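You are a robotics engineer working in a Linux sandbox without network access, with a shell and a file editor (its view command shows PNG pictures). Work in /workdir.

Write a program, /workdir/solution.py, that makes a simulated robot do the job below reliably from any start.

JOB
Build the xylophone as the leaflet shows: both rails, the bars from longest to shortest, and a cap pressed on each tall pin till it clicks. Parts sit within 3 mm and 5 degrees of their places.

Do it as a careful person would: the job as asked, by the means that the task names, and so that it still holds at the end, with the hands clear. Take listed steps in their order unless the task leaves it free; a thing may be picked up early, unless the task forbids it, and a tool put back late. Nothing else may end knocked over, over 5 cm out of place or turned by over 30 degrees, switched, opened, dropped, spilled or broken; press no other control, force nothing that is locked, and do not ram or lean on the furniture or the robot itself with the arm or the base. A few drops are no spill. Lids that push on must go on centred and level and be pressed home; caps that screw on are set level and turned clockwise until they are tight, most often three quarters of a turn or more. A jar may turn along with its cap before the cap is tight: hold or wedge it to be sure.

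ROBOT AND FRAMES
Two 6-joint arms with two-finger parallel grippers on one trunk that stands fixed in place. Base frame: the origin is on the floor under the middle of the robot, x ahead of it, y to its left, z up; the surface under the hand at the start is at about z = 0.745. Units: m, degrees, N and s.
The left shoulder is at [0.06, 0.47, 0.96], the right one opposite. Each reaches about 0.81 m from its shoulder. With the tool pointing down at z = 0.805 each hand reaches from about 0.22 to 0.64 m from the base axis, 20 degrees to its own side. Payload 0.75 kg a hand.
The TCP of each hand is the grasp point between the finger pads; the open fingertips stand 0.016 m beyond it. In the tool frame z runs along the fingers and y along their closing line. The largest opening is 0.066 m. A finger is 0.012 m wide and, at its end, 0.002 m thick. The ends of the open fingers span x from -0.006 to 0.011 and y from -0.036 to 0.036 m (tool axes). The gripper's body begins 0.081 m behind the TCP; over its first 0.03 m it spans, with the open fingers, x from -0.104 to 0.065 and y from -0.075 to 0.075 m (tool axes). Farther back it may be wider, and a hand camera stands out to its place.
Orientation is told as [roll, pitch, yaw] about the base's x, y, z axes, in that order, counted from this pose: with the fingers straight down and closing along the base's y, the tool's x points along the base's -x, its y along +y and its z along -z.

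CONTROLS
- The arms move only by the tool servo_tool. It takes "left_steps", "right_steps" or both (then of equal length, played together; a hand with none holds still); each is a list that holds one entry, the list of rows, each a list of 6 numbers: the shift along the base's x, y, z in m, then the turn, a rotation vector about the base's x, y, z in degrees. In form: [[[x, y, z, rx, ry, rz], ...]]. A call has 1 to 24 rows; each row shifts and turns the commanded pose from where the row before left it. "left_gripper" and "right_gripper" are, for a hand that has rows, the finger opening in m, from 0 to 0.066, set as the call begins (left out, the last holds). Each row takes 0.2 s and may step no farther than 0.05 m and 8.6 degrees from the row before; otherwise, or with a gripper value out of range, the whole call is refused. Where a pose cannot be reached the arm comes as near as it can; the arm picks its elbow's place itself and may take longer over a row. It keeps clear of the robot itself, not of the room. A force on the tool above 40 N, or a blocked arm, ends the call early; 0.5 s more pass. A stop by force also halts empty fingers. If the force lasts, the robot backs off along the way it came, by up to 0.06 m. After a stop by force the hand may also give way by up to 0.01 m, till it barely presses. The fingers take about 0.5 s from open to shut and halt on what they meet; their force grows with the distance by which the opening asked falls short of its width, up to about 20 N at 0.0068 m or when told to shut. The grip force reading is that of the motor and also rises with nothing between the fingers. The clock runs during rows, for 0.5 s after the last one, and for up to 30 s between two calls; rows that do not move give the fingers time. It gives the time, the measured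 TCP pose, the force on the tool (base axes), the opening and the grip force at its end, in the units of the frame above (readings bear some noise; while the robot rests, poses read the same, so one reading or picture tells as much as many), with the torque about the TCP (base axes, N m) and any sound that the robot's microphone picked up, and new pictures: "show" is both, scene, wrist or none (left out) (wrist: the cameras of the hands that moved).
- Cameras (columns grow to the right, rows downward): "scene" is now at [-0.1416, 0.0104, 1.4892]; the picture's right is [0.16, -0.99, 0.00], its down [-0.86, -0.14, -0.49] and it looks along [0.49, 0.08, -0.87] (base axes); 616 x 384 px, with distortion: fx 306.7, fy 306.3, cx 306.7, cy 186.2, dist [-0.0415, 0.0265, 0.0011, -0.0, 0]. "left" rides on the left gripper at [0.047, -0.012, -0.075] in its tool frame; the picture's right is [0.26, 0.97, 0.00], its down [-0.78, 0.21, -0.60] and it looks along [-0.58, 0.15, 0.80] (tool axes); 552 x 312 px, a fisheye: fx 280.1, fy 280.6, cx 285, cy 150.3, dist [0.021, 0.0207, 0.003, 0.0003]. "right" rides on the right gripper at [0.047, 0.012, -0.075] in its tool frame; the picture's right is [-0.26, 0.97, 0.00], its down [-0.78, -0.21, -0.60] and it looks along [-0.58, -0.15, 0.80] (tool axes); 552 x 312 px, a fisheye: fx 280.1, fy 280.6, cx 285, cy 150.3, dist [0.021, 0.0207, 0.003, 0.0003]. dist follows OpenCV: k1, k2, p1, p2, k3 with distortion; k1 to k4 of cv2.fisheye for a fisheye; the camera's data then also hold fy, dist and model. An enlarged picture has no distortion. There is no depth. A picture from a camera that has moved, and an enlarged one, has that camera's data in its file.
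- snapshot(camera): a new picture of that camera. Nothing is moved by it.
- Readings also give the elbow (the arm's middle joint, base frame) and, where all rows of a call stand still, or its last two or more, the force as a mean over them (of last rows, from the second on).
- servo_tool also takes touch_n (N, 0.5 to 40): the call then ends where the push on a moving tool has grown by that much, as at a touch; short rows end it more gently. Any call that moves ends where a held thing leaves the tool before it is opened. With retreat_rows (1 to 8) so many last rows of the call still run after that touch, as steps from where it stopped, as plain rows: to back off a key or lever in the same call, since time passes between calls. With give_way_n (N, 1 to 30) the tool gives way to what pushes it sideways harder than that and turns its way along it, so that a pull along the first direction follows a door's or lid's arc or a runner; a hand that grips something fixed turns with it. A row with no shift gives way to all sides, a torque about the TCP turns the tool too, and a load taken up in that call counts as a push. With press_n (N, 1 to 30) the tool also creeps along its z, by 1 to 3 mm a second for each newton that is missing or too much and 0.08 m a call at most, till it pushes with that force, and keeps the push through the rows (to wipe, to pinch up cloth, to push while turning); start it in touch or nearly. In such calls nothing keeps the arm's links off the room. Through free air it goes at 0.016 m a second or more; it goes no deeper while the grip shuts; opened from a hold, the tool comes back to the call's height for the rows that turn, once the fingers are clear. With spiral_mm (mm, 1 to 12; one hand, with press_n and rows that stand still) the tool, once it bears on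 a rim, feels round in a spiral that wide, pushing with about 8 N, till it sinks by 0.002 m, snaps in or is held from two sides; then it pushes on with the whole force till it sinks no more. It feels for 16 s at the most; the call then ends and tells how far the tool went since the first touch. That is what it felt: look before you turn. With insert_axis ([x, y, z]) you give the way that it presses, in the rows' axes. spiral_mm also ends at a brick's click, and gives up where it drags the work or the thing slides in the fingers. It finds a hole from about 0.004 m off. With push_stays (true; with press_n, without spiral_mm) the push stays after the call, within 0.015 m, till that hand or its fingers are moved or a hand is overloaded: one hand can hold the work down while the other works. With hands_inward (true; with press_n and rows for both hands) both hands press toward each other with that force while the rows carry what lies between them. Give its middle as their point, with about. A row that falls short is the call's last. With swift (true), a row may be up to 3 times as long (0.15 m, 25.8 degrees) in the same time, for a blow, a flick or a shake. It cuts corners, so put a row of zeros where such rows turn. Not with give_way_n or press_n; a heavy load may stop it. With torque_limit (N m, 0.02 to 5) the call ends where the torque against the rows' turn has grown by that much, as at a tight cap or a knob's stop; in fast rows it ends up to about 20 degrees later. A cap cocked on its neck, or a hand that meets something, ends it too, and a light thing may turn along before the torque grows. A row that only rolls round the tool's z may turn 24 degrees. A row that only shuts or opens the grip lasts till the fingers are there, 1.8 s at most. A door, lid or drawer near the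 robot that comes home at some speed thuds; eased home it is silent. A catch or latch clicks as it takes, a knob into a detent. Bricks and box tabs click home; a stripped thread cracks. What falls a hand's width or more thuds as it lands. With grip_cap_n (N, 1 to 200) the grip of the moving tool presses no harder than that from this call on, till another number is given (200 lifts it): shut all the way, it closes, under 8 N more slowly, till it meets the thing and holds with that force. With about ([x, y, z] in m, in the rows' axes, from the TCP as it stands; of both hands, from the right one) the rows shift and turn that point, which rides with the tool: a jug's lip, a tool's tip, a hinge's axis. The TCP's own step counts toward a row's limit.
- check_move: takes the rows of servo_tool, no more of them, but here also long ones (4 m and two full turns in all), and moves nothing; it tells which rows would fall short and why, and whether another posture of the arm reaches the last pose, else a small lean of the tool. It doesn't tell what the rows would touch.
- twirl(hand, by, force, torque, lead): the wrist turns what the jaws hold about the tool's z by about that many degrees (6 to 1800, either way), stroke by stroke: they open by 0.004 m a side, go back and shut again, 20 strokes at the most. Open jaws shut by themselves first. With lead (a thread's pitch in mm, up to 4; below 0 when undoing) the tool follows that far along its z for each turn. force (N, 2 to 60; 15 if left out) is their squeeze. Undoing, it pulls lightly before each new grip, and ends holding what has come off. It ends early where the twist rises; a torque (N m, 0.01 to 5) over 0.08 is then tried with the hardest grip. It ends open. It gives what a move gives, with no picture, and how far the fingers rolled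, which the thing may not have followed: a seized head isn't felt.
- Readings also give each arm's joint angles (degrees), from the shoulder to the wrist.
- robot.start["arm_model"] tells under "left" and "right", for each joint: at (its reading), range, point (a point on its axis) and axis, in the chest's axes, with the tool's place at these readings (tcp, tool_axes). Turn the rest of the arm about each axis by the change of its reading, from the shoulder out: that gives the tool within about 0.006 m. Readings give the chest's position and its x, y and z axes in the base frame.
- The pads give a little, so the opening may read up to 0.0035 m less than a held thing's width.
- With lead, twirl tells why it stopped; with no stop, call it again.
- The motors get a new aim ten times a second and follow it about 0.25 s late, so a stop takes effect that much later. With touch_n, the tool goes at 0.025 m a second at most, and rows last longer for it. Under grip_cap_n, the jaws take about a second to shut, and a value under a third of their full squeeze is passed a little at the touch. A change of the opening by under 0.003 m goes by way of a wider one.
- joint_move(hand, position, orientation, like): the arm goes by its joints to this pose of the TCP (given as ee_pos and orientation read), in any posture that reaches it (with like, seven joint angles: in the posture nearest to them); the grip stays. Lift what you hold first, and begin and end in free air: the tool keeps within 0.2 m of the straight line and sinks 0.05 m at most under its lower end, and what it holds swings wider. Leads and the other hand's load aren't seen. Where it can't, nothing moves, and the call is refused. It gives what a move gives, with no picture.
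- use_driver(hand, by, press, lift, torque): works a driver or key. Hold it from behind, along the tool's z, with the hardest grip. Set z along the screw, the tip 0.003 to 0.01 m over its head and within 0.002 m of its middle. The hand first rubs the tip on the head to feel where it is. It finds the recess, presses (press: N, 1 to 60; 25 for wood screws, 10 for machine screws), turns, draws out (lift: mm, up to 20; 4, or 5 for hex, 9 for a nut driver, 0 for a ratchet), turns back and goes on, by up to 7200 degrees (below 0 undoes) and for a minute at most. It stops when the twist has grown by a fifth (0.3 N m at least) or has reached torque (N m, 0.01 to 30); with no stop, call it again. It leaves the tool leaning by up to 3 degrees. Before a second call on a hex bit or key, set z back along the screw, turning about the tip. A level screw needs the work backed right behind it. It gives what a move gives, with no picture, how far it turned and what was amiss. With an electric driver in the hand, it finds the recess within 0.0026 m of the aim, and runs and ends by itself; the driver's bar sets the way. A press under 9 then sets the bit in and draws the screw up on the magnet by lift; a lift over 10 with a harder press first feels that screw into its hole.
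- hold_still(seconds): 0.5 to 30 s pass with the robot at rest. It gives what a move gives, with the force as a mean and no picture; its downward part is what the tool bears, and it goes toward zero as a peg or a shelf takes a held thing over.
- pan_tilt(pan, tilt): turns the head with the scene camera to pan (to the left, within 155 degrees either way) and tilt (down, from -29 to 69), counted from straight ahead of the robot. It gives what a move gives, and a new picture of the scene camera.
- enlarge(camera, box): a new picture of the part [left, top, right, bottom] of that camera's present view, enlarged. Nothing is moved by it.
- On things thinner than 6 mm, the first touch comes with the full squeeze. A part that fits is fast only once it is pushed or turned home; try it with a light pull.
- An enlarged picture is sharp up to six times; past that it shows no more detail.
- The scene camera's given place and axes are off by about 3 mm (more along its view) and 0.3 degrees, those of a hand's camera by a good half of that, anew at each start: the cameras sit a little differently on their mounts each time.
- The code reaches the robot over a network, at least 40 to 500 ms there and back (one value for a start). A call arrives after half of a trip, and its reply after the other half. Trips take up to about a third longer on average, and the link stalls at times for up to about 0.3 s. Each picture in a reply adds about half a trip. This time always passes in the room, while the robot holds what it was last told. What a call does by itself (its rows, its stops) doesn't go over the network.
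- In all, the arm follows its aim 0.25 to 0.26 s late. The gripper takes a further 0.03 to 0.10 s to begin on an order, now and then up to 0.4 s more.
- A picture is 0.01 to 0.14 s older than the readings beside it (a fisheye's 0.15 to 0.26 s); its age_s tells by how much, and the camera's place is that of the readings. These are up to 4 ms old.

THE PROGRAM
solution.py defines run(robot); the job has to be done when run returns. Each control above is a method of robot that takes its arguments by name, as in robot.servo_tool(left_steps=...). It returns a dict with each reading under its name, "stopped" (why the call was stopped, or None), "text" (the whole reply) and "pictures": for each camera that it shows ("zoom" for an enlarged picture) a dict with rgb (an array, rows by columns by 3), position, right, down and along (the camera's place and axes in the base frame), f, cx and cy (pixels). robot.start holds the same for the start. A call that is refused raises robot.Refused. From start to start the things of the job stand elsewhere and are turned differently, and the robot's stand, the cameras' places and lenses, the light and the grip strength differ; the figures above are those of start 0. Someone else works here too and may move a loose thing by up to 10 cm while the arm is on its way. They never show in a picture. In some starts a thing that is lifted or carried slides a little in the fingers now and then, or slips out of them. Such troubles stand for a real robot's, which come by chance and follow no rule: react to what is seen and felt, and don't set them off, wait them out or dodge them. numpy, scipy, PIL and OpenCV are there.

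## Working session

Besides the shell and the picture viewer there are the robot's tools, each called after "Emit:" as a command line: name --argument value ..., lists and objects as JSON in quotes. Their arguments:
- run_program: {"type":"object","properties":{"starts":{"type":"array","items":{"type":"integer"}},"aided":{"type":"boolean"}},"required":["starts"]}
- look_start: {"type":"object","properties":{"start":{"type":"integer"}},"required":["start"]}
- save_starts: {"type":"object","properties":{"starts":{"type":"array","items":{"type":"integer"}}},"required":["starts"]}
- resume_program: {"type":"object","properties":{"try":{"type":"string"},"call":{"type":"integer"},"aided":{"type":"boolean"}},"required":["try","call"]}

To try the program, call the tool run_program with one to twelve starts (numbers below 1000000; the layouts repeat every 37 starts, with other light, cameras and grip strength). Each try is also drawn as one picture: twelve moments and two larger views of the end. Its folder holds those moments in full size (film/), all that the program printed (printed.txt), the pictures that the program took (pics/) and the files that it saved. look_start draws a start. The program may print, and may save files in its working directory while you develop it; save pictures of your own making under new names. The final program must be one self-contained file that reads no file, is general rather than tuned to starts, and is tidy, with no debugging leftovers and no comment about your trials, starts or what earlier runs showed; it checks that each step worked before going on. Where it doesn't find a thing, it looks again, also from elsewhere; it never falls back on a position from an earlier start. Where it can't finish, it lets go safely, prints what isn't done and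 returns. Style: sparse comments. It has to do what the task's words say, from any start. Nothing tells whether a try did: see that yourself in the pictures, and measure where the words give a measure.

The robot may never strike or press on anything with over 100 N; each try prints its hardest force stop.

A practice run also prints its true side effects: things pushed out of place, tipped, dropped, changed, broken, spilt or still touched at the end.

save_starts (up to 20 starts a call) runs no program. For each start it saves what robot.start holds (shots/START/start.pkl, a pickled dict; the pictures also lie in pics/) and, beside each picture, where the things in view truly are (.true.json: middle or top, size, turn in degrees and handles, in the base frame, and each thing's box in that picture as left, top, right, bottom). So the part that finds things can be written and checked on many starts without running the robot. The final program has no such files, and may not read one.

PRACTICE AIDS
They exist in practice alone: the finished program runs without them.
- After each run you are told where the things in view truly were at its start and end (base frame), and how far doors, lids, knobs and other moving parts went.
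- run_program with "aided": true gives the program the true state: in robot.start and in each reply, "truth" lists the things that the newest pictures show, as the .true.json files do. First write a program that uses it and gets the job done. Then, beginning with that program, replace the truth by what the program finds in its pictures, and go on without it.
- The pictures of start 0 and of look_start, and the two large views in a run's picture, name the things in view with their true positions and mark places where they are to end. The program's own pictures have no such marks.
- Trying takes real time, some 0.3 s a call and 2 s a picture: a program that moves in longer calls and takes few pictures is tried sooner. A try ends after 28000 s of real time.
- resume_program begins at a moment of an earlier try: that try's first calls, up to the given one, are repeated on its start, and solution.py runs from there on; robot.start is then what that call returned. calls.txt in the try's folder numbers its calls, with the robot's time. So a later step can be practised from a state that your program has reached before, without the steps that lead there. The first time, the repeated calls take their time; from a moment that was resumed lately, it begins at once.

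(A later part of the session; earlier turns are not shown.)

```bash
cd /workdir; ls; cat mk.sh; wc -l src/*; ls runs | tail -30
```

```text
__pycache__
exp
lay.py
lay2.py
mk.sh
mont.py
pics
runs
shots
solution.py
src
start0
#!/bin/bash
# mk.sh [python lines appended]  -> debug build ; mk.sh final -> clean build
cd /workdir
if [ "$1" = final ]; then cat src/[a-y]_*.py | grep -v '#DBG$' > solution.py; else cat src/[a-z]_*.py > solution.py; for l in "$@"; do echo "$l" >> solution.py; done; fi
python3 -m py_compile solution.py && wc -l solution.py
   89 src/a_geom.py
   95 src/b_parts.py
  229 src/c_vision.py
  209 src/d_arm.py
  140 src/e_world.py
  325 src/f_survey.py
  229 src/g_plan.py
  511 src/h_job.py
   57 src/z_debug.py
 1884 total
005_start7
005_start9
006_start0
007_start0
008_start0
009_start0
009_start4
010_start0
011_start0
011_start37
011_start74
012_start0
012_start5
013_start0
014_start0
015_start0
016_start0
017_start0
017_start5
018_start0
019_start0
020_start0
021_start0
022_start1
022_start15
022_start16
022_start17
022_start39
022_start44
022_start47
```

```bash
cd /workdir; cat src/a_geom* src/b_parts*
```

```text
"""Builds the xylophone kit: two rails, eight bars and eight caps."""
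from itertools import product

import numpy as np
import cv2
from scipy.optimize import linear_sum_assignment, linprog
from scipy.spatial.transform import Rotation

DEG = np.pi / 180
MM = 1e-3
EX, EY, EZ = np.eye(3)


class Trouble(Exception):
    """A step did not work."""


# ---------------------------------------------------------------- poses

def unit(v):
    return np.asarray(v, float) / (np.linalg.norm(v) + 1e-12)


def rot(w):
    return cv2.Rodrigues(np.asarray(w, float))[0]


def rotvec(R):
    return Rotation.from_matrix(R).as_rotvec()


def swing(a, b):
    """The least turn that takes the direction a to b."""
    axis = np.cross(a, b)
    if np.linalg.norm(axis) < 1e-6:
        axis = np.cross(a, EX if abs(a[0]) < 0.9 else EY)
    return rot(unit(axis) * np.arctan2(np.linalg.norm(np.cross(a, b)), a @ b))


def pose(p=(0, 0, 0), R=None):
    T = np.eye(4)
    T[:3, 3] = p
    if R is not None:
        T[:3, :3] = R
    return T


def inv(T):
    return pose(-T[:3, :3].T @ T[:3, 3], T[:3, :3].T)


def apply(T, P):
    return np.asarray(P, float) @ T[:3, :3].T + T[:3, 3]


def spread(poses, P):
    """The points P under each of a stack of poses."""
    return P @ np.swapaxes(poses[:, :3, :3], 1, 2) + poses[:, None, :3, 3]


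def nudge(T, d):
    """T shifted by d[:3] and turned by d[3:], both in its own axes."""
    return T @ pose(d[:3], rot(d[3:]))


def offset(A, B):
    D = inv(A) @ B
    return np.r_[D[:3, 3], rotvec(D[:3, :3])]


def shifted(T, d):
    return pose(d) @ T


def turned(T, w, about):
    R = rot(w)
    return pose(about - R @ about, R) @ T


def flat(p, yaw):
    return pose(p, rot(EZ * yaw))


def heading(v):
    return np.arctan2(v[1], v[0])


def wrap(a):
    return (a + np.pi) % (2 * np.pi) - np.pi


# ---------------------------------------------------------------- the kit

PITCH = 42.05 * MM
PIN_U = (np.arange(8) - 3.5) * PITCH
HOLE_U = 3 * PITCH
RAIL_L, RAIL_W, RAIL_H = 331.6 * MM, 18 * MM, 18 * MM
PAD_TOP = 20 * MM
WOODS = ("maple", "walnut")
PIN_TOP = {"maple": 31 * MM, "walnut": 40 * MM}
BASE_H, DOWEL_TOP = 18 * MM, 32 * MM
BAR_L = (176 - 7.4 * np.arange(8)) * MM
BAR_W, BAR_H = 26 * MM, 12 * MM
BAR_HOLE = 0.277 * BAR_L
CAP_R, CAP_H = 7 * MM, 13.5 * MM
SLANT = np.arctan2(BAR_HOLE[0] - BAR_HOLE[7], 7 * 42 * MM)


def ring(x, y, z, r, n=16):
    a = np.arange(n) * 2 * np.pi / n
    return np.c_[x + r * np.cos(a), y + r * np.sin(a), np.full(n, z)]


def block(x, y, z0, z1, lx, ly, cuts=2):
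    return np.array([[x + a * lx, y + b * ly, z] for a in np.linspace(-0.5, 0.5, cuts)
                     for b in (-0.5, 0.5) for z in (z0, z1)])


def peg(x, y, z0, z1, r, dome):
    return np.vstack([ring(x, y, z0, r), ring(x, y, z1 - dome, r),
                      ring(x, y, z1 - 0.3 * dome, r - 0.3 * dome), ring(x, y, z1, max(r - dome, 0.1 * r))])


def moved(T, shapes):
    return [(kind, apply(T, V)) for kind, V in shapes]


def rail_place(name):
    """A rail's pose on the base (base axes: x to the far side, y to the wide end)."""
    side = 1 if name == "maple" else -1
    return flat([side * BAR_HOLE.mean(), 0, BASE_H], np.pi / 2 - side * SLANT)


def bar_place(i):
    return pose([0, (3.5 - i) * 42 * MM, BASE_H + PAD_TOP])


def cap_place(i):
    return pose(apply(rail_place("walnut"), [PIN_U[7 - i], 0, PAD_TOP + BAR_H]))


def pin_tip():
    return peg(0, 0, 0, PIN_TOP["walnut"] - PAD_TOP - BAR_H - 0.7 * MM, 2.2 * MM, 1.2 * MM)


def dowel(name, end):
    return apply(rail_place(name), [end * HOLE_U, 0, 0])


def base_outline():
    corners = [(sx * w, sy * 168.8 * MM) for sx in (-1, 1) for sy, w in ((1, 61.9 * MM), (-1, 44.1 * MM))]
    rim = cv2.convexHull(np.vstack([ring(x, y, 0, 10.7 * MM, 32)[:, :2] for x, y in corners]).astype(np.float32))[:, 0]
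    mids = [a + (b - a) * t for a, b in zip(rim, np.roll(rim, 1, 0)) if np.linalg.norm(a - b) > 0.05
            for t in np.linspace(0.1, 0.9, 9)]
    rim = np.vstack([rim, mids])
    return np.vstack([np.c_[rim, np.full(len(rim), z)] for z in (1.2 * MM, BASE_H - 0.2 * MM)])


def base_shapes(bare=WOODS):
    pegs = [("dowel", peg(*dowel(n, e), DOWEL_TOP, 4.1 * MM, 1.8 * MM)) for n in bare for e in (-1, 1)]
    return [("wood", base_outline())] + pegs


def felt_shapes(size):
    t = np.linspace(-0.5, 0.5, 31)[:, None]
    sides = [np.c_[t, 0 * t + e] for e in (-0.5, 0.5)] + [np.c_[0 * t + e, t] for e in (-0.5, 0.5)]
    return [("felt", np.pad(np.vstack(sides) * size, ((0, 0), (0, 1))))]


def rail_shapes(name):
    out = [(name, block(0, 0, 0, RAIL_H, RAIL_L, RAIL_W, 12))]
    out += [("hole", ring(e * HOLE_U, 0, RAIL_H, 4.5 * MM)) for e in (-1, 1)]
    out += [("green", block(u, 0, RAIL_H, PAD_TOP - 0.4 * MM, 21.8 * MM, 13.5 * MM)) for u in PIN_U]
    return out + [("brass", peg(u, 0, PAD_TOP, PIN_TOP[name] - 0.7 * MM, 2.2 * MM, 1.2 * MM)) for u in PIN_U]


def bar_shapes(i):
    holes = [("hole", ring(e * BAR_HOLE[i], 0, BAR_H - 0.2 * MM, 3.5 * MM)) for e in (-1, 1)]
    return [("red", block(0, 0, 0, BAR_H - 0.25 * MM, BAR_L[i] - 0.4 * MM, BAR_W - 0.5 * MM, 8))] + holes


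def cap_shapes():
    profile = np.array([(0, 6.85), (0.4, 7.05), (7.8, 7.05), (10.3, 6.8), (12, 5.6), (13.1, 4.3), (13.5, 2.5)]) * MM
    return [("black", np.vstack([ring(0, 0, z, r, 24) for z, r in profile]))]
```

```bash
cd /workdir; cat src/c_vision* src/d_arm*
```

```text
# ---------------------------------------------------------------- vision

class View:
    """An enlarged (pinhole) picture and the pose of its camera."""

    def __init__(self, pic):
        self.rgb = np.asarray(pic["rgb"])[..., :3]
        self.f, self.c = float(pic["f"]), np.array([pic["cx"], pic["cy"]], float)
        u, _, vt = np.linalg.svd(np.array([pic["right"], pic["down"], pic["along"]], float).T)
        self.told = pose(pic["position"], u @ vt)
        self.T = self.told
        self.h, self.w = self.rgb.shape[:2]
        self.img = cv2.GaussianBlur(self.rgb.astype(np.float32), (0, 0), 0.7)
        self.hidden = np.zeros((self.h, self.w), np.uint8)

    def pixels(self, P):
        return P[..., :2] / np.maximum(P[..., 2:], 1e-4) * self.f + self.c

    def project(self, P):
        return self.pixels(apply(inv(self.T), P))

    def ray(self, uv):
        uv = np.asarray(uv, float)
        return np.concatenate([(uv - self.c) / self.f, np.ones(uv.shape[:-1] + (1,))], -1) @ self.T[:3, :3].T

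    def on_plane(self, uv, z):
        d = self.ray(uv)
        return self.T[:3, 3] + d * (z - self.T[2, 3]) / d[..., 2:]

    def inside(self, uv, margin=0):
        return np.all((uv >= margin) & (uv <= np.array([self.w, self.h]) - 1 - margin), -1)

    def sample(self, img, uv, how=cv2.INTER_LINEAR):
        uv = np.asarray(uv, np.float32)
        return cv2.remap(img, uv[..., 0], uv[..., 1], how, borderMode=cv2.BORDER_REPLICATE)

    def paint(self, mask, V, value=1):
        """Fills the outline of a convex body given in the camera's axes."""
        V = V[V[:, 2] > 0.004]
        if len(V) > 2:
            hull = cv2.convexHull(np.clip(self.pixels(V), -2e4, 2e4).astype(np.float32))
            cv2.fillConvexPoly(mask, np.round(hull * 8).astype(np.int32), value, shift=3)
        return mask


def tints(c):
    """Red-green balance, warmth and log brightness of colours."""
    s = c.sum(-1) + 12
    return (c[..., 0] - c[..., 1]) / s, (c[..., 0] - c[..., 2]) / s, np.log(s)


def ramp(x, lo, hi):
    return np.clip((x - lo) / (hi - lo), 0, 1)


def edge_score(kind, a, b):
    """How well colours a (inside) and b (outside) fit the outline of that kind of thing."""
    (rg, warm, lum), (rg2, warm2, lum2) = tints(a), tints(b)
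    if kind == "red":
        return ramp(rg, 0.12, 0.2) * ramp(rg - rg2, 0.03, 0.3) * ramp(rg2, 0.3, 0.2)
    if kind == "green":
        return ramp(-rg, 0.07, 0.14) * ramp(rg2 - rg, 0.04, 0.3)
    if kind == "hole":
        return ramp(lum2 - lum, 0.1, 0.8) * ramp(rg2, -0.02, 0.02)
    if kind == "black":
        return ramp(lum2 - lum, 0.1, 0.9) * ramp(np.abs(rg), 0.14, 0.08)
    if kind == "brass":
        return ramp(warm, 0.14, 0.25) * ramp(np.maximum(warm - warm2, rg2 - rg), 0.03, 0.35) * ramp(rg, 0.26, 0.2)
    if kind == "felt":
        return ramp(warm2 - warm, 0.02, 0.08) * ramp(lum2 - lum, 0.05, 0.3) * ramp(np.abs(rg + 0.025), 0.06, 0.04) * ramp(rg2, 0.14, 0.1)
    if kind == "dowel":
        return ramp(rg - rg2, 0.008, 0.06) * ramp(warm2, 0.02, 0.06)
    if kind == "walnut":
        return ramp(rg, 0.03, 0.07) * ramp(rg, 0.26, 0.2) * np.maximum(ramp(lum2 - lum, 0.1, 0.9), ramp(rg - rg2, 0.04, 0.16))
    return ramp(warm, 0.04, 0.08) * ramp(warm - warm2, 0.03, 0.16) * ramp(rg, 0.16, 0.12)


def outline(view, C, shapes, cover=(), step=5.0):
    """Points on the visible outlines of shapes posed at C in the camera: (kind, points, normals, width)."""
    out = []
    blocked = view.hidden.copy()
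    for V in cover:
        view.paint(blocked, V)
    layer = np.zeros_like(blocked)
    seen = []
    for k, (kind, V) in enumerate(shapes):
        P = apply(C, V)
        front = P[:, 2] > 0.012
        if front.sum() < 3:
            continue
        uv = view.pixels(P[front])
        if (uv.max(0) < 0).any() or (uv.min(0) > [view.w, view.h]).any():
            continue
        seen.append((k, kind, V[front], P[front], uv))
        view.paint(layer, P, k + 1)
    for k, kind, V, P, uv in (entry for entry in seen if entry[1]):
        i = cv2.convexHull(uv.astype(np.float32), returnPoints=False)[:, 0]
        j = np.roll(i, -1)
        d = uv[j] - uv[i]
        length = np.linalg.norm(d, axis=1) + 1e-9
        run = np.r_[0, np.cumsum(length)]
        width = 4 * cv2.contourArea(uv[i].astype(np.float32)) / run[-1]
        s = np.arange(0.5, min(run[-1], 4e4), min(step, run[-1] / 12) * (2 if width > 60 and run[-1] > 500 else 1))
        e = np.clip(np.searchsorted(run, s) - 1, 0, len(i) - 1)
        t = (s - run[e]) / length[e]
        za, zb = P[i[e], 2], P[j[e], 2]
        t = (t * za / (t * za + (1 - t) * zb))[:, None]
        X = V[i[e]] * (1 - t) + V[j[e]] * t
        at = view.pixels(apply(C, X))
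        n = d[e, ::-1] * [1, -1] / length[e, None]
        n *= np.sign(((at - uv[i].mean(0)) * n).sum(1))[:, None]
        ok = view.inside(at, 3)
        for side in (-1.5, 1.5):
            x, y = np.clip(np.round(at + side * n), 0, [view.w - 1, view.h - 1]).astype(int).T
            ok &= (blocked[y, x] == 0) & ((layer[y, x] <= k + 1) | (side > 0))
        if ok.any():
            out.append((kind, X[ok], n[ok], width))
    return out


def find_edges(view, C, lines, reach):
    """Looks along each normal for the edge; gives points, normals, pixels, weights and kinds."""
    found = []
    for kind in {line[0] for line in lines}:
        X, n = (np.vstack([line[k] for line in lines if line[0] == kind]) for k in (1, 2))
        at = view.pixels(apply(C, X))
        r = int(np.ceil(reach))
        s = np.arange(-r - 3, r + 4)
        colours = view.sample(view.img, at[:, None] + s[:, None] * n[:, None])
        score = edge_score(kind, colours[:, 1:-5], colours[:, 5:-1])
        jump = np.linalg.norm(colours[:, 2:-4] - colours[:, 4:-2], axis=2)
        score = score * (0.6 + 0.4 * jump / (jump.max(1, keepdims=True) + 1e-6))
        best = (score * (1 - 0.4 * (s[3:-3] / (r + 1)) ** 2)).argmax(1)
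        rows = np.arange(len(X))
        near = colours[rows[:, None], best[:, None] + np.arange(7)]
        span = near[:, 0] - near[:, -1]
        part = ((near - near[:, -1:]) * span[:, None]).sum(2) / ((span ** 2).sum(1, keepdims=True) + 1e-6)
        fine = np.clip(np.clip(part, 0, 1).sum(1) - 3.5, -1.5, 1.5)
        uv = at + (s[3:-3][best] + fine)[:, None] * n
        x, y = np.clip(np.round(uv), 0, [view.w - 1, view.h - 1]).astype(int).T
        weight = ramp(score[rows, best], 0.08, 0.4) * (view.hidden[y, x] == 0) * view.inside(uv, 2)
        found.append((X, n, uv, weight, np.full(len(X), kind)))
    return [np.concatenate(column) for column in zip(*found)]


class Fit:
    def __init__(self, C, info, share, count, rms):
        self.C, self.info, self.share, self.count, self.rms = C, info, share, count, rms
        self.T, self.doubt, self.kinds = None, 0.0, {}

    def good(self, share=0.5, count=25):
        return self.share >= share and self.count >= count

    def worth(self):
        return self.share * (1 - 0.25 * min(self.rms, 1.3) ** 2) - self.doubt


def fit_pose(view, C, shapes, sigma, reach=(10, 5, 3, 2), cover=(), prior=None):
    """Pose in the camera that lays the shapes' outlines on the picture's edges, held to a prior by sigma."""
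    prior = C if prior is None else prior
    hold = np.diag(1 / np.asarray(sigma, float) ** 2)
    result = Fit(C, np.zeros((6, 6)), 0.0, 0, 9.0)
    for r in reach:
        lines = outline(view, C, shapes, cover)
        if not lines:
            return result
        X, n, uv, weight, kinds = find_edges(view, C, lines, r)
        for scale in (max(0.5 * r, 0.8), max(0.3 * r, 0.7), max(0.2 * r, 0.6), max(0.2 * r, 0.6)):
            P = apply(C, X)
            miss = ((view.pixels(P) - uv) * n).sum(1)
            g = np.c_[n, -(n * P[:, :2]).sum(1) / P[:, 2]] * (view.f / P[:, 2:]) @ C[:3, :3]
            J = np.c_[g, np.cross(X, g)]
            w = weight / (1 + (miss / scale) ** 2) ** 2 / 4.0
            info = J.T @ (J * w[:, None])
            C = nudge(C, -np.linalg.solve(info + hold, J.T @ (w * miss) + hold @ offset(prior, C)))
        hit = (np.abs(miss) < 1.3) & (weight > 0.2)
        result = Fit(C, info, hit.mean(), int(hit.sum()), float(np.sqrt(np.mean(miss[hit] ** 2))) if hit.any() else 9.0)
        result.kinds = {kind: hit[kinds == kind].mean() for kind in set(kinds)}
    return result


def locate(view, T, shapes, about, sigma, far, cover=()):
    """Fits shapes that lie within far (m) of the pose T; sigma holds for the point about, in their axes."""
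    C = inv(view.T) @ T @ pose(about)
    first = np.clip(far * view.f / np.linalg.norm(C[:3, 3]), 4, 36)
    reach = np.geomspace(first, 2, int(2 * np.log(first)) + 1)
    fit = fit_pose(view, C, moved(pose(-np.asarray(about)), shapes), sigma, reach, cover)
    fit.T = view.T @ fit.C @ pose(-np.asarray(about))
    return fit


def colour_masks(img):
    rg, warm, lum = tints(img)
    return {"red": ramp(rg, 0.17, 0.23), "green": ramp(-rg, 0.09, 0.15),
            "wood": ramp(warm, 0.05, 0.09) * ramp(rg, 0.17, 0.13)}


def aim(view, C, shapes, angle, spins=(0,), cover=()):
    """Coarse search: the turn of the camera, up to angle, that best lays the shapes on like colours."""
    k = 3
    size = (view.w // k, view.h // k)
    blocked = view.hidden.copy()
    for V in cover:
        view.paint(blocked, V)
    free = cv2.resize((blocked == 0).astype(np.float32), size, interpolation=cv2.INTER_AREA)
    masks = colour_masks(cv2.resize(view.img, size, interpolation=cv2.INTER_AREA))
    pad = int(np.tan(angle) * view.f / k) + 1
    best = (-np.inf, C)
    for spin in spins:
        D = pose(R=rot(EZ * spin)) @ C
        total = 0
        for kind, gain in (("red", 1.0), ("green", 2.0), ("wood", 0.25)):
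            drawn = np.zeros((view.h, view.w), np.uint8)
            for other, V in shapes:
                view.paint(drawn, apply(D, V), int(other == kind or (kind == "wood" and other in ("maple", "walnut", "dowel"))))
            if drawn.any():
                drawn = cv2.resize(drawn.astype(np.float32), size, interpolation=cv2.INTER_AREA)
                drawn = drawn - 0.8 * cv2.blur(drawn, (15, 15))
                seen = np.pad(((masks[kind] - 0.3) * free).astype(np.float32), pad)
                total = total + gain * cv2.matchTemplate(seen, drawn, cv2.TM_CCORR)
        if np.ndim(total):
            y, x = np.unravel_index(total.argmax(), total.shape)
            if total[y, x] > best[0]:
                middle = np.array([view.w, view.h]) / 2
                a, b = (unit(np.r_[(m - view.c) / view.f, 1]) for m in (middle, middle + k * (np.array([x, y]) - pad)))
                best = (total[y, x], pose(R=rot(np.cross(a, b))) @ D)
    return best[1]


# ---------------------------------------------------------------- the arms

BEND = np.arctan2(0.06, 0.3)
UPPER, FORE, HAND = np.hypot(0.06, 0.3), 0.3, 0.1997
LOW = np.array([-100, -60, 17, -160, 12, -174.5]) * DEG
HIGH = np.array([100, 70.3, 160, 160, 124, 174.5]) * DEG
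SPARE = np.array([2, 0.8, 4, 3, 4, 2]) * DEG
BAND = np.array([0.25, 0.68, 0.38, 0.12, 0.15, 0.32]) * DEG
STIFF = np.array([100, 265, 227, 35, 40, 15.0])
PAD = np.array([3.7, 0, 11]) * MM
LENSES = {"wide": [30, 0, 522, 250], "middle": [90, 20, 462, 200], "close": [170, 50, 382, 170]}


def chain(q):
    """Joint axes, points on them and the tool pose, all from the shoulder."""
    A = rot(EZ * q[0]) @ rot(EY * (q[1] + BEND))
    B = A @ rot(EY * (q[2] - BEND))
    C = B @ rot(EZ * q[3])
    R = C @ rot(EY * q[4]) @ rot(EZ * q[5])
    elbow = UPPER * A[:, 2]
    wrist = elbow + FORE * B[:, 2]
    return (np.array([EZ, A[:, 1], A[:, 1], B[:, 2], C[:, 1], R[:, 2]]),
            np.array([0 * EZ, 0 * EZ, elbow, wrist, wrist, wrist]), pose(wrist + HAND * R[:, 2], R))


def forward(q):
    return chain(q)[2]


def inverse(T):
    """Joint angles for a tool pose from the shoulder, or for a stack of them."""
    w = T[..., :3, 3] - HAND * T[..., :3, 2]
    x, y, z = np.moveaxis(w, -1, 0)
    e = np.arccos(np.clip(((w * w).sum(-1) - UPPER ** 2 - FORE ** 2) / (2 * UPPER * FORE), -1, 1))
    bearing = np.arctan2(y, x)
    slope = np.arctan2(np.hypot(x, y), z) - np.arctan2(FORE * np.sin(e), UPPER + FORE * np.cos(e))
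    c, s, cb, sb = np.cos(slope + e), np.sin(slope + e), np.cos(bearing), np.sin(bearing)
    M = np.stack([cb * c, sb * c, -s, -sb, cb, 0 * c, cb * s, sb * s, c], -1).reshape(w.shape + (3,)) @ T[..., :3, :3]
    return np.stack([bearing, slope - BEND, e + BEND, np.arctan2(M[..., 1, 2], M[..., 0, 2]),
                     np.arccos(np.clip(M[..., 2, 2], -1, 1)), np.arctan2(M[..., 2, 1], -M[..., 2, 0])], -1)


def lead_pose(q, lead):
    """The pose to command so that the soft joints come to rest at q."""
    axes, points, T = chain(q)
    upper, fore = points[2] / UPPER, axes[3]
    links = [0 * EZ, 0.9 * upper + 0.5 * fore + 0.1 * axes[5], 0.65 * fore + 0.2 * axes[5],
             0.7 * axes[5], 0.3 * axes[5], 0 * EZ]
    return forward(q + lead + (axes * np.cross(links, EZ)).sum(1) * DEG)


def finger_shapes(gap):
    blade = [(x, y, 15.8) for x in (-1.2, 8.5) for y in (-0.1, 2)]
    blade += [(21.7, 5.1, -45.4), (21.7, 26.3, -45.4), (-25.8, 6.7, -52.4), (-25.8, 22, -52.4)]
    knuckle = [(17.7 + 10.4 * np.cos(a), y, -50.8 + 10.4 * np.sin(a)) for a in np.arange(16) * np.pi / 8 for y in (5.3, 25)]
    root = [(x, y, z) for x, z in ((25, -58), (10, -43), (-25, -52), (8, -80), (-25, -80)) for y in (6, 26)]
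    return [("black", (np.array(V) * MM + EY * gap / 2) * [1, side, 1]) for V in (blade, knuckle, root) for side in (1, -1)]


def finger_points(gap):
    t = np.array([0, 0.05, 0.1, 0.15, 0.2, 0.27, 0.35, 0.45, 0.6, 0.8, 1])[:, None, None]
    out = []
    for _, V in finger_shapes(gap)[:2]:
        tip, root = V[[2, 3, 0, 1]], V[4:]
        tip, root = (np.vstack([W, (W[:2] + W[2:]) / 2]) for W in (tip, root))
        out.append((tip + t * (root - tip)).reshape(-1, 3))
    return np.vstack(out)


def lattice(*spans):
    axes = [np.linspace(a, b, int((b - a) / 14) + 2) for a, b in spans]
    return np.stack(np.meshgrid(*axes), -1).reshape(-1, 3) * MM


BODY = np.vstack([lattice((-24, 24), (-75, 75), (-95, -81)), lattice((28, 64), (-22, 22), (-92, -74)),
                  lattice((-102, -62), (-22, 22), (-108, -96)), lattice((-110, -100), (-22, 22), (-130, -114)),
                  lattice((-45, 35), (-40, 40), (-150, -140)), lattice((-35, 35), (-45, 45), (-215, -205))])


class Arm:
    """One arm. Poses are true ones: the readings are corrected by what its camera has seen."""

    def __init__(self, robot, name):
        self.robot, self.name = robot, name
        self.side = 1 if name == "left" else -1
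        start = robot.start
        self.shoulder = np.array(start["chest position"]) + start["arm_model"][name]["point"][1]
        self.error = np.zeros(9)
        self.doubt = np.diag(np.r_[[1.3 * DEG] * 6, [4 * MM] * 3] ** 2)
        self.lead = np.zeros(6)
        self.read(start)
        self.eye = inv(self.tool()) @ View(start["pictures"][name]).told
        self.swung = self.clicked = False
        self.part = self.held = self.width = None

    def read(self, reply):
        R = Rotation.from_euler("xyz", reply[self.name + "_orientation"], degrees=True).as_matrix() * [-1, 1, -1]
        self.q = inverse(pose(reply[self.name + "_ee_pos"] - self.shoulder, R))
        self.gap, self.force = reply[self.name + "_grip_width"], np.array(reply[self.name + "_wrist_force"])

    def tool(self, q=None):
        return pose(self.shoulder + self.error[6:]) @ forward((self.q if q is None else q) + self.error[:6])

    def joints(self, T):
        return inverse(shifted(T, -self.shoulder - self.error[6:])) - self.error[:6]

    def send(self, rows, **options):
        reply = self.robot.servo_tool(**{self.name + "_steps": [[[float(v) for v in row] for row in rows]]}, **options)
        self.read(reply)
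        self.clicked |= any(word in str(reply.get("heard")) for word in ("snap", "click"))
        if reply["stopped"] or reply.get("heard") or "out of reach" in reply["text"]: say("   !!", reply["stopped"], reply.get("heard"), [l[:90] for l in reply["text"].splitlines() if "out of reach" in l])  #DBG
        if self.part and self.gap < self.width - max(0.0035, 0.3 * self.width):
            self.part = None
            raise Trouble("the part slipped out of the fingers")
        return not reply["stopped"] and "out of reach" not in reply["text"]

    def drive(self, waypoints, gap=None, loaded=False, load=0.0):
        """Plays joint waypoints, each joint led by its friction; load adds to the last lead."""
        waypoints = [np.clip(q, LOW, HIGH) for q in waypoints]
        options = {} if gap is None else {self.name + "_gripper": float(gap)}
        while waypoints:
            start, turn, lead, rows = self.q, self.q, self.lead, []
            last = lead_pose(start, lead)
            while waypoints and len(rows) < 20:
                q = waypoints.pop(0)
                going = np.abs(q - turn) > 0.025 * DEG
                lead = np.where(going, BAND * np.sign(q - turn), np.clip(lead, -BAND, BAND))
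                turn = np.where(going, q, turn)
                lead = lead + (0 if waypoints else load)
                T = lead_pose(q, lead)
                row = np.r_[T[:3, 3] - last[:3, 3], rotvec(T[:3, :3] @ last[:3, :3].T) / DEG]
                n = int(max(np.linalg.norm(row[:3]) / 0.049, np.linalg.norm(row[3:]) / 8.5)) + 1
                rows, last = rows + [row / n] * n, T
            done = self.send(rows[:24], **options)
            self.swung = np.abs(rows[-1] / [MM, MM, MM, 0.3, 0.3, 0.3]).max() > 8
            lag = lead + q - self.q
            moved = (np.abs(self.q - start) > 0.2 * DEG) & (np.abs(q - start) > 0.2 * DEG)
            self.lead = lag if loaded else np.clip(np.where(moved, lead, lag), -BAND, BAND)
            if not done or len(rows) > 24:
                self.lead = np.clip(self.lead, -BAND, BAND)
                return False
        return True

    def line(self, T, step=0.015, **options):
        here = self.tool()
        w = rotvec(T[:3, :3] @ here[:3, :3].T)
        n = int(max(np.linalg.norm(T[:3, 3] - here[:3, 3]) / step, np.linalg.norm(w) / (4 * DEG))) + 1
        path = [pose(here[:3, 3] + t * (T[:3, 3] - here[:3, 3]), rot(t * w) @ here[:3, :3]) for t in np.arange(1, n + 1) / n]
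        return self.drive([self.joints(P) for P in path], **options)

    def bearing(self, force):
        """The lead of the joints that makes the fingertips push down with that force."""
        axes, points, T = chain(self.q)
        return np.cross(axes, apply(T, PAD) - points) @ (-force * EZ) / STIFF

    def miss(self, T, marks):
        """How far the marks (points in the tool's axes) are from where they would be at T."""
        return np.linalg.norm((apply(self.tool(), marks) - apply(T, marks)) * [1, 1, 0.5], axis=-1).max()

    def settle(self, T, marks=PAD, within=0.6 * MM, tries=5):
        for _ in range(tries):
            if self.miss(T, marks) < within:
                break
            self.line(T)
        return self.miss(T, marks)

    def grip(self, gap):
        self.drive([self.q] * 3, gap=gap)

    def picture(self, lens):
        if self.swung:
            self.drive([self.q])
        view = View(self.robot.enlarge(camera=self.name, box=LENSES[lens])["pictures"]["zoom"])
        view.q, view.T = self.q, self.tool() @ self.eye
        for _, V in finger_shapes(self.gap):
            view.paint(view.hidden, apply(inv(self.eye), V))
        view.hidden = cv2.dilate(view.hidden, np.ones((7, 7), np.uint8))
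        return view

    def find_fingers(self, view):
        """Corrects the camera's place on the hand from the fingers' outline."""
        hidden, view.hidden = view.hidden, np.zeros_like(view.hidden)
        shapes = finger_shapes(self.gap)
        fit = fit_pose(view, inv(self.eye), shapes[:2], [3 * MM] * 3 + [0.1 * DEG] * 3, (16, 10, 6, 4, 3, 2),
                       cover=[apply(inv(self.eye), V) for _, V in shapes[2:4]])
        view.hidden = hidden
        if fit.good(0.45):
            self.eye = inv(fit.C)
        return fit

    def learn(self, view, fit, T, sigma):
        """Updates the joints' errors from a thing that is known to lie at T within sigma."""
        axes, points, _ = chain(view.q + self.error[:6])
        seen = view.T @ fit.C
        levers = seen[:3, 3] - self.shoulder - points
        J = np.block([[np.cross(axes, levers).T, np.eye(3)], [axes.T, np.zeros((3, 3))]])
        J = np.kron(np.eye(2), seen[:3, :3].T) @ J
        noise = np.linalg.inv(fit.info + np.eye(6)) + np.diag(np.square(sigma) + np.r_[[0.7 * MM] * 3, [0.25 * DEG] * 3] ** 2)
        miss = offset(seen, T)
        S = np.linalg.inv(J @ self.doubt @ J.T + noise)
        if miss @ S @ miss > 35:
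            return False
        gain = self.doubt @ J.T @ S
        self.error = self.error + gain @ miss
        self.doubt = self.doubt - gain @ J @ self.doubt + np.diag(np.r_[[0.03 * DEG] * 6, [0.2 * MM] * 3] ** 2)
        view.T = self.tool(view.q) @ self.eye
        return True
```

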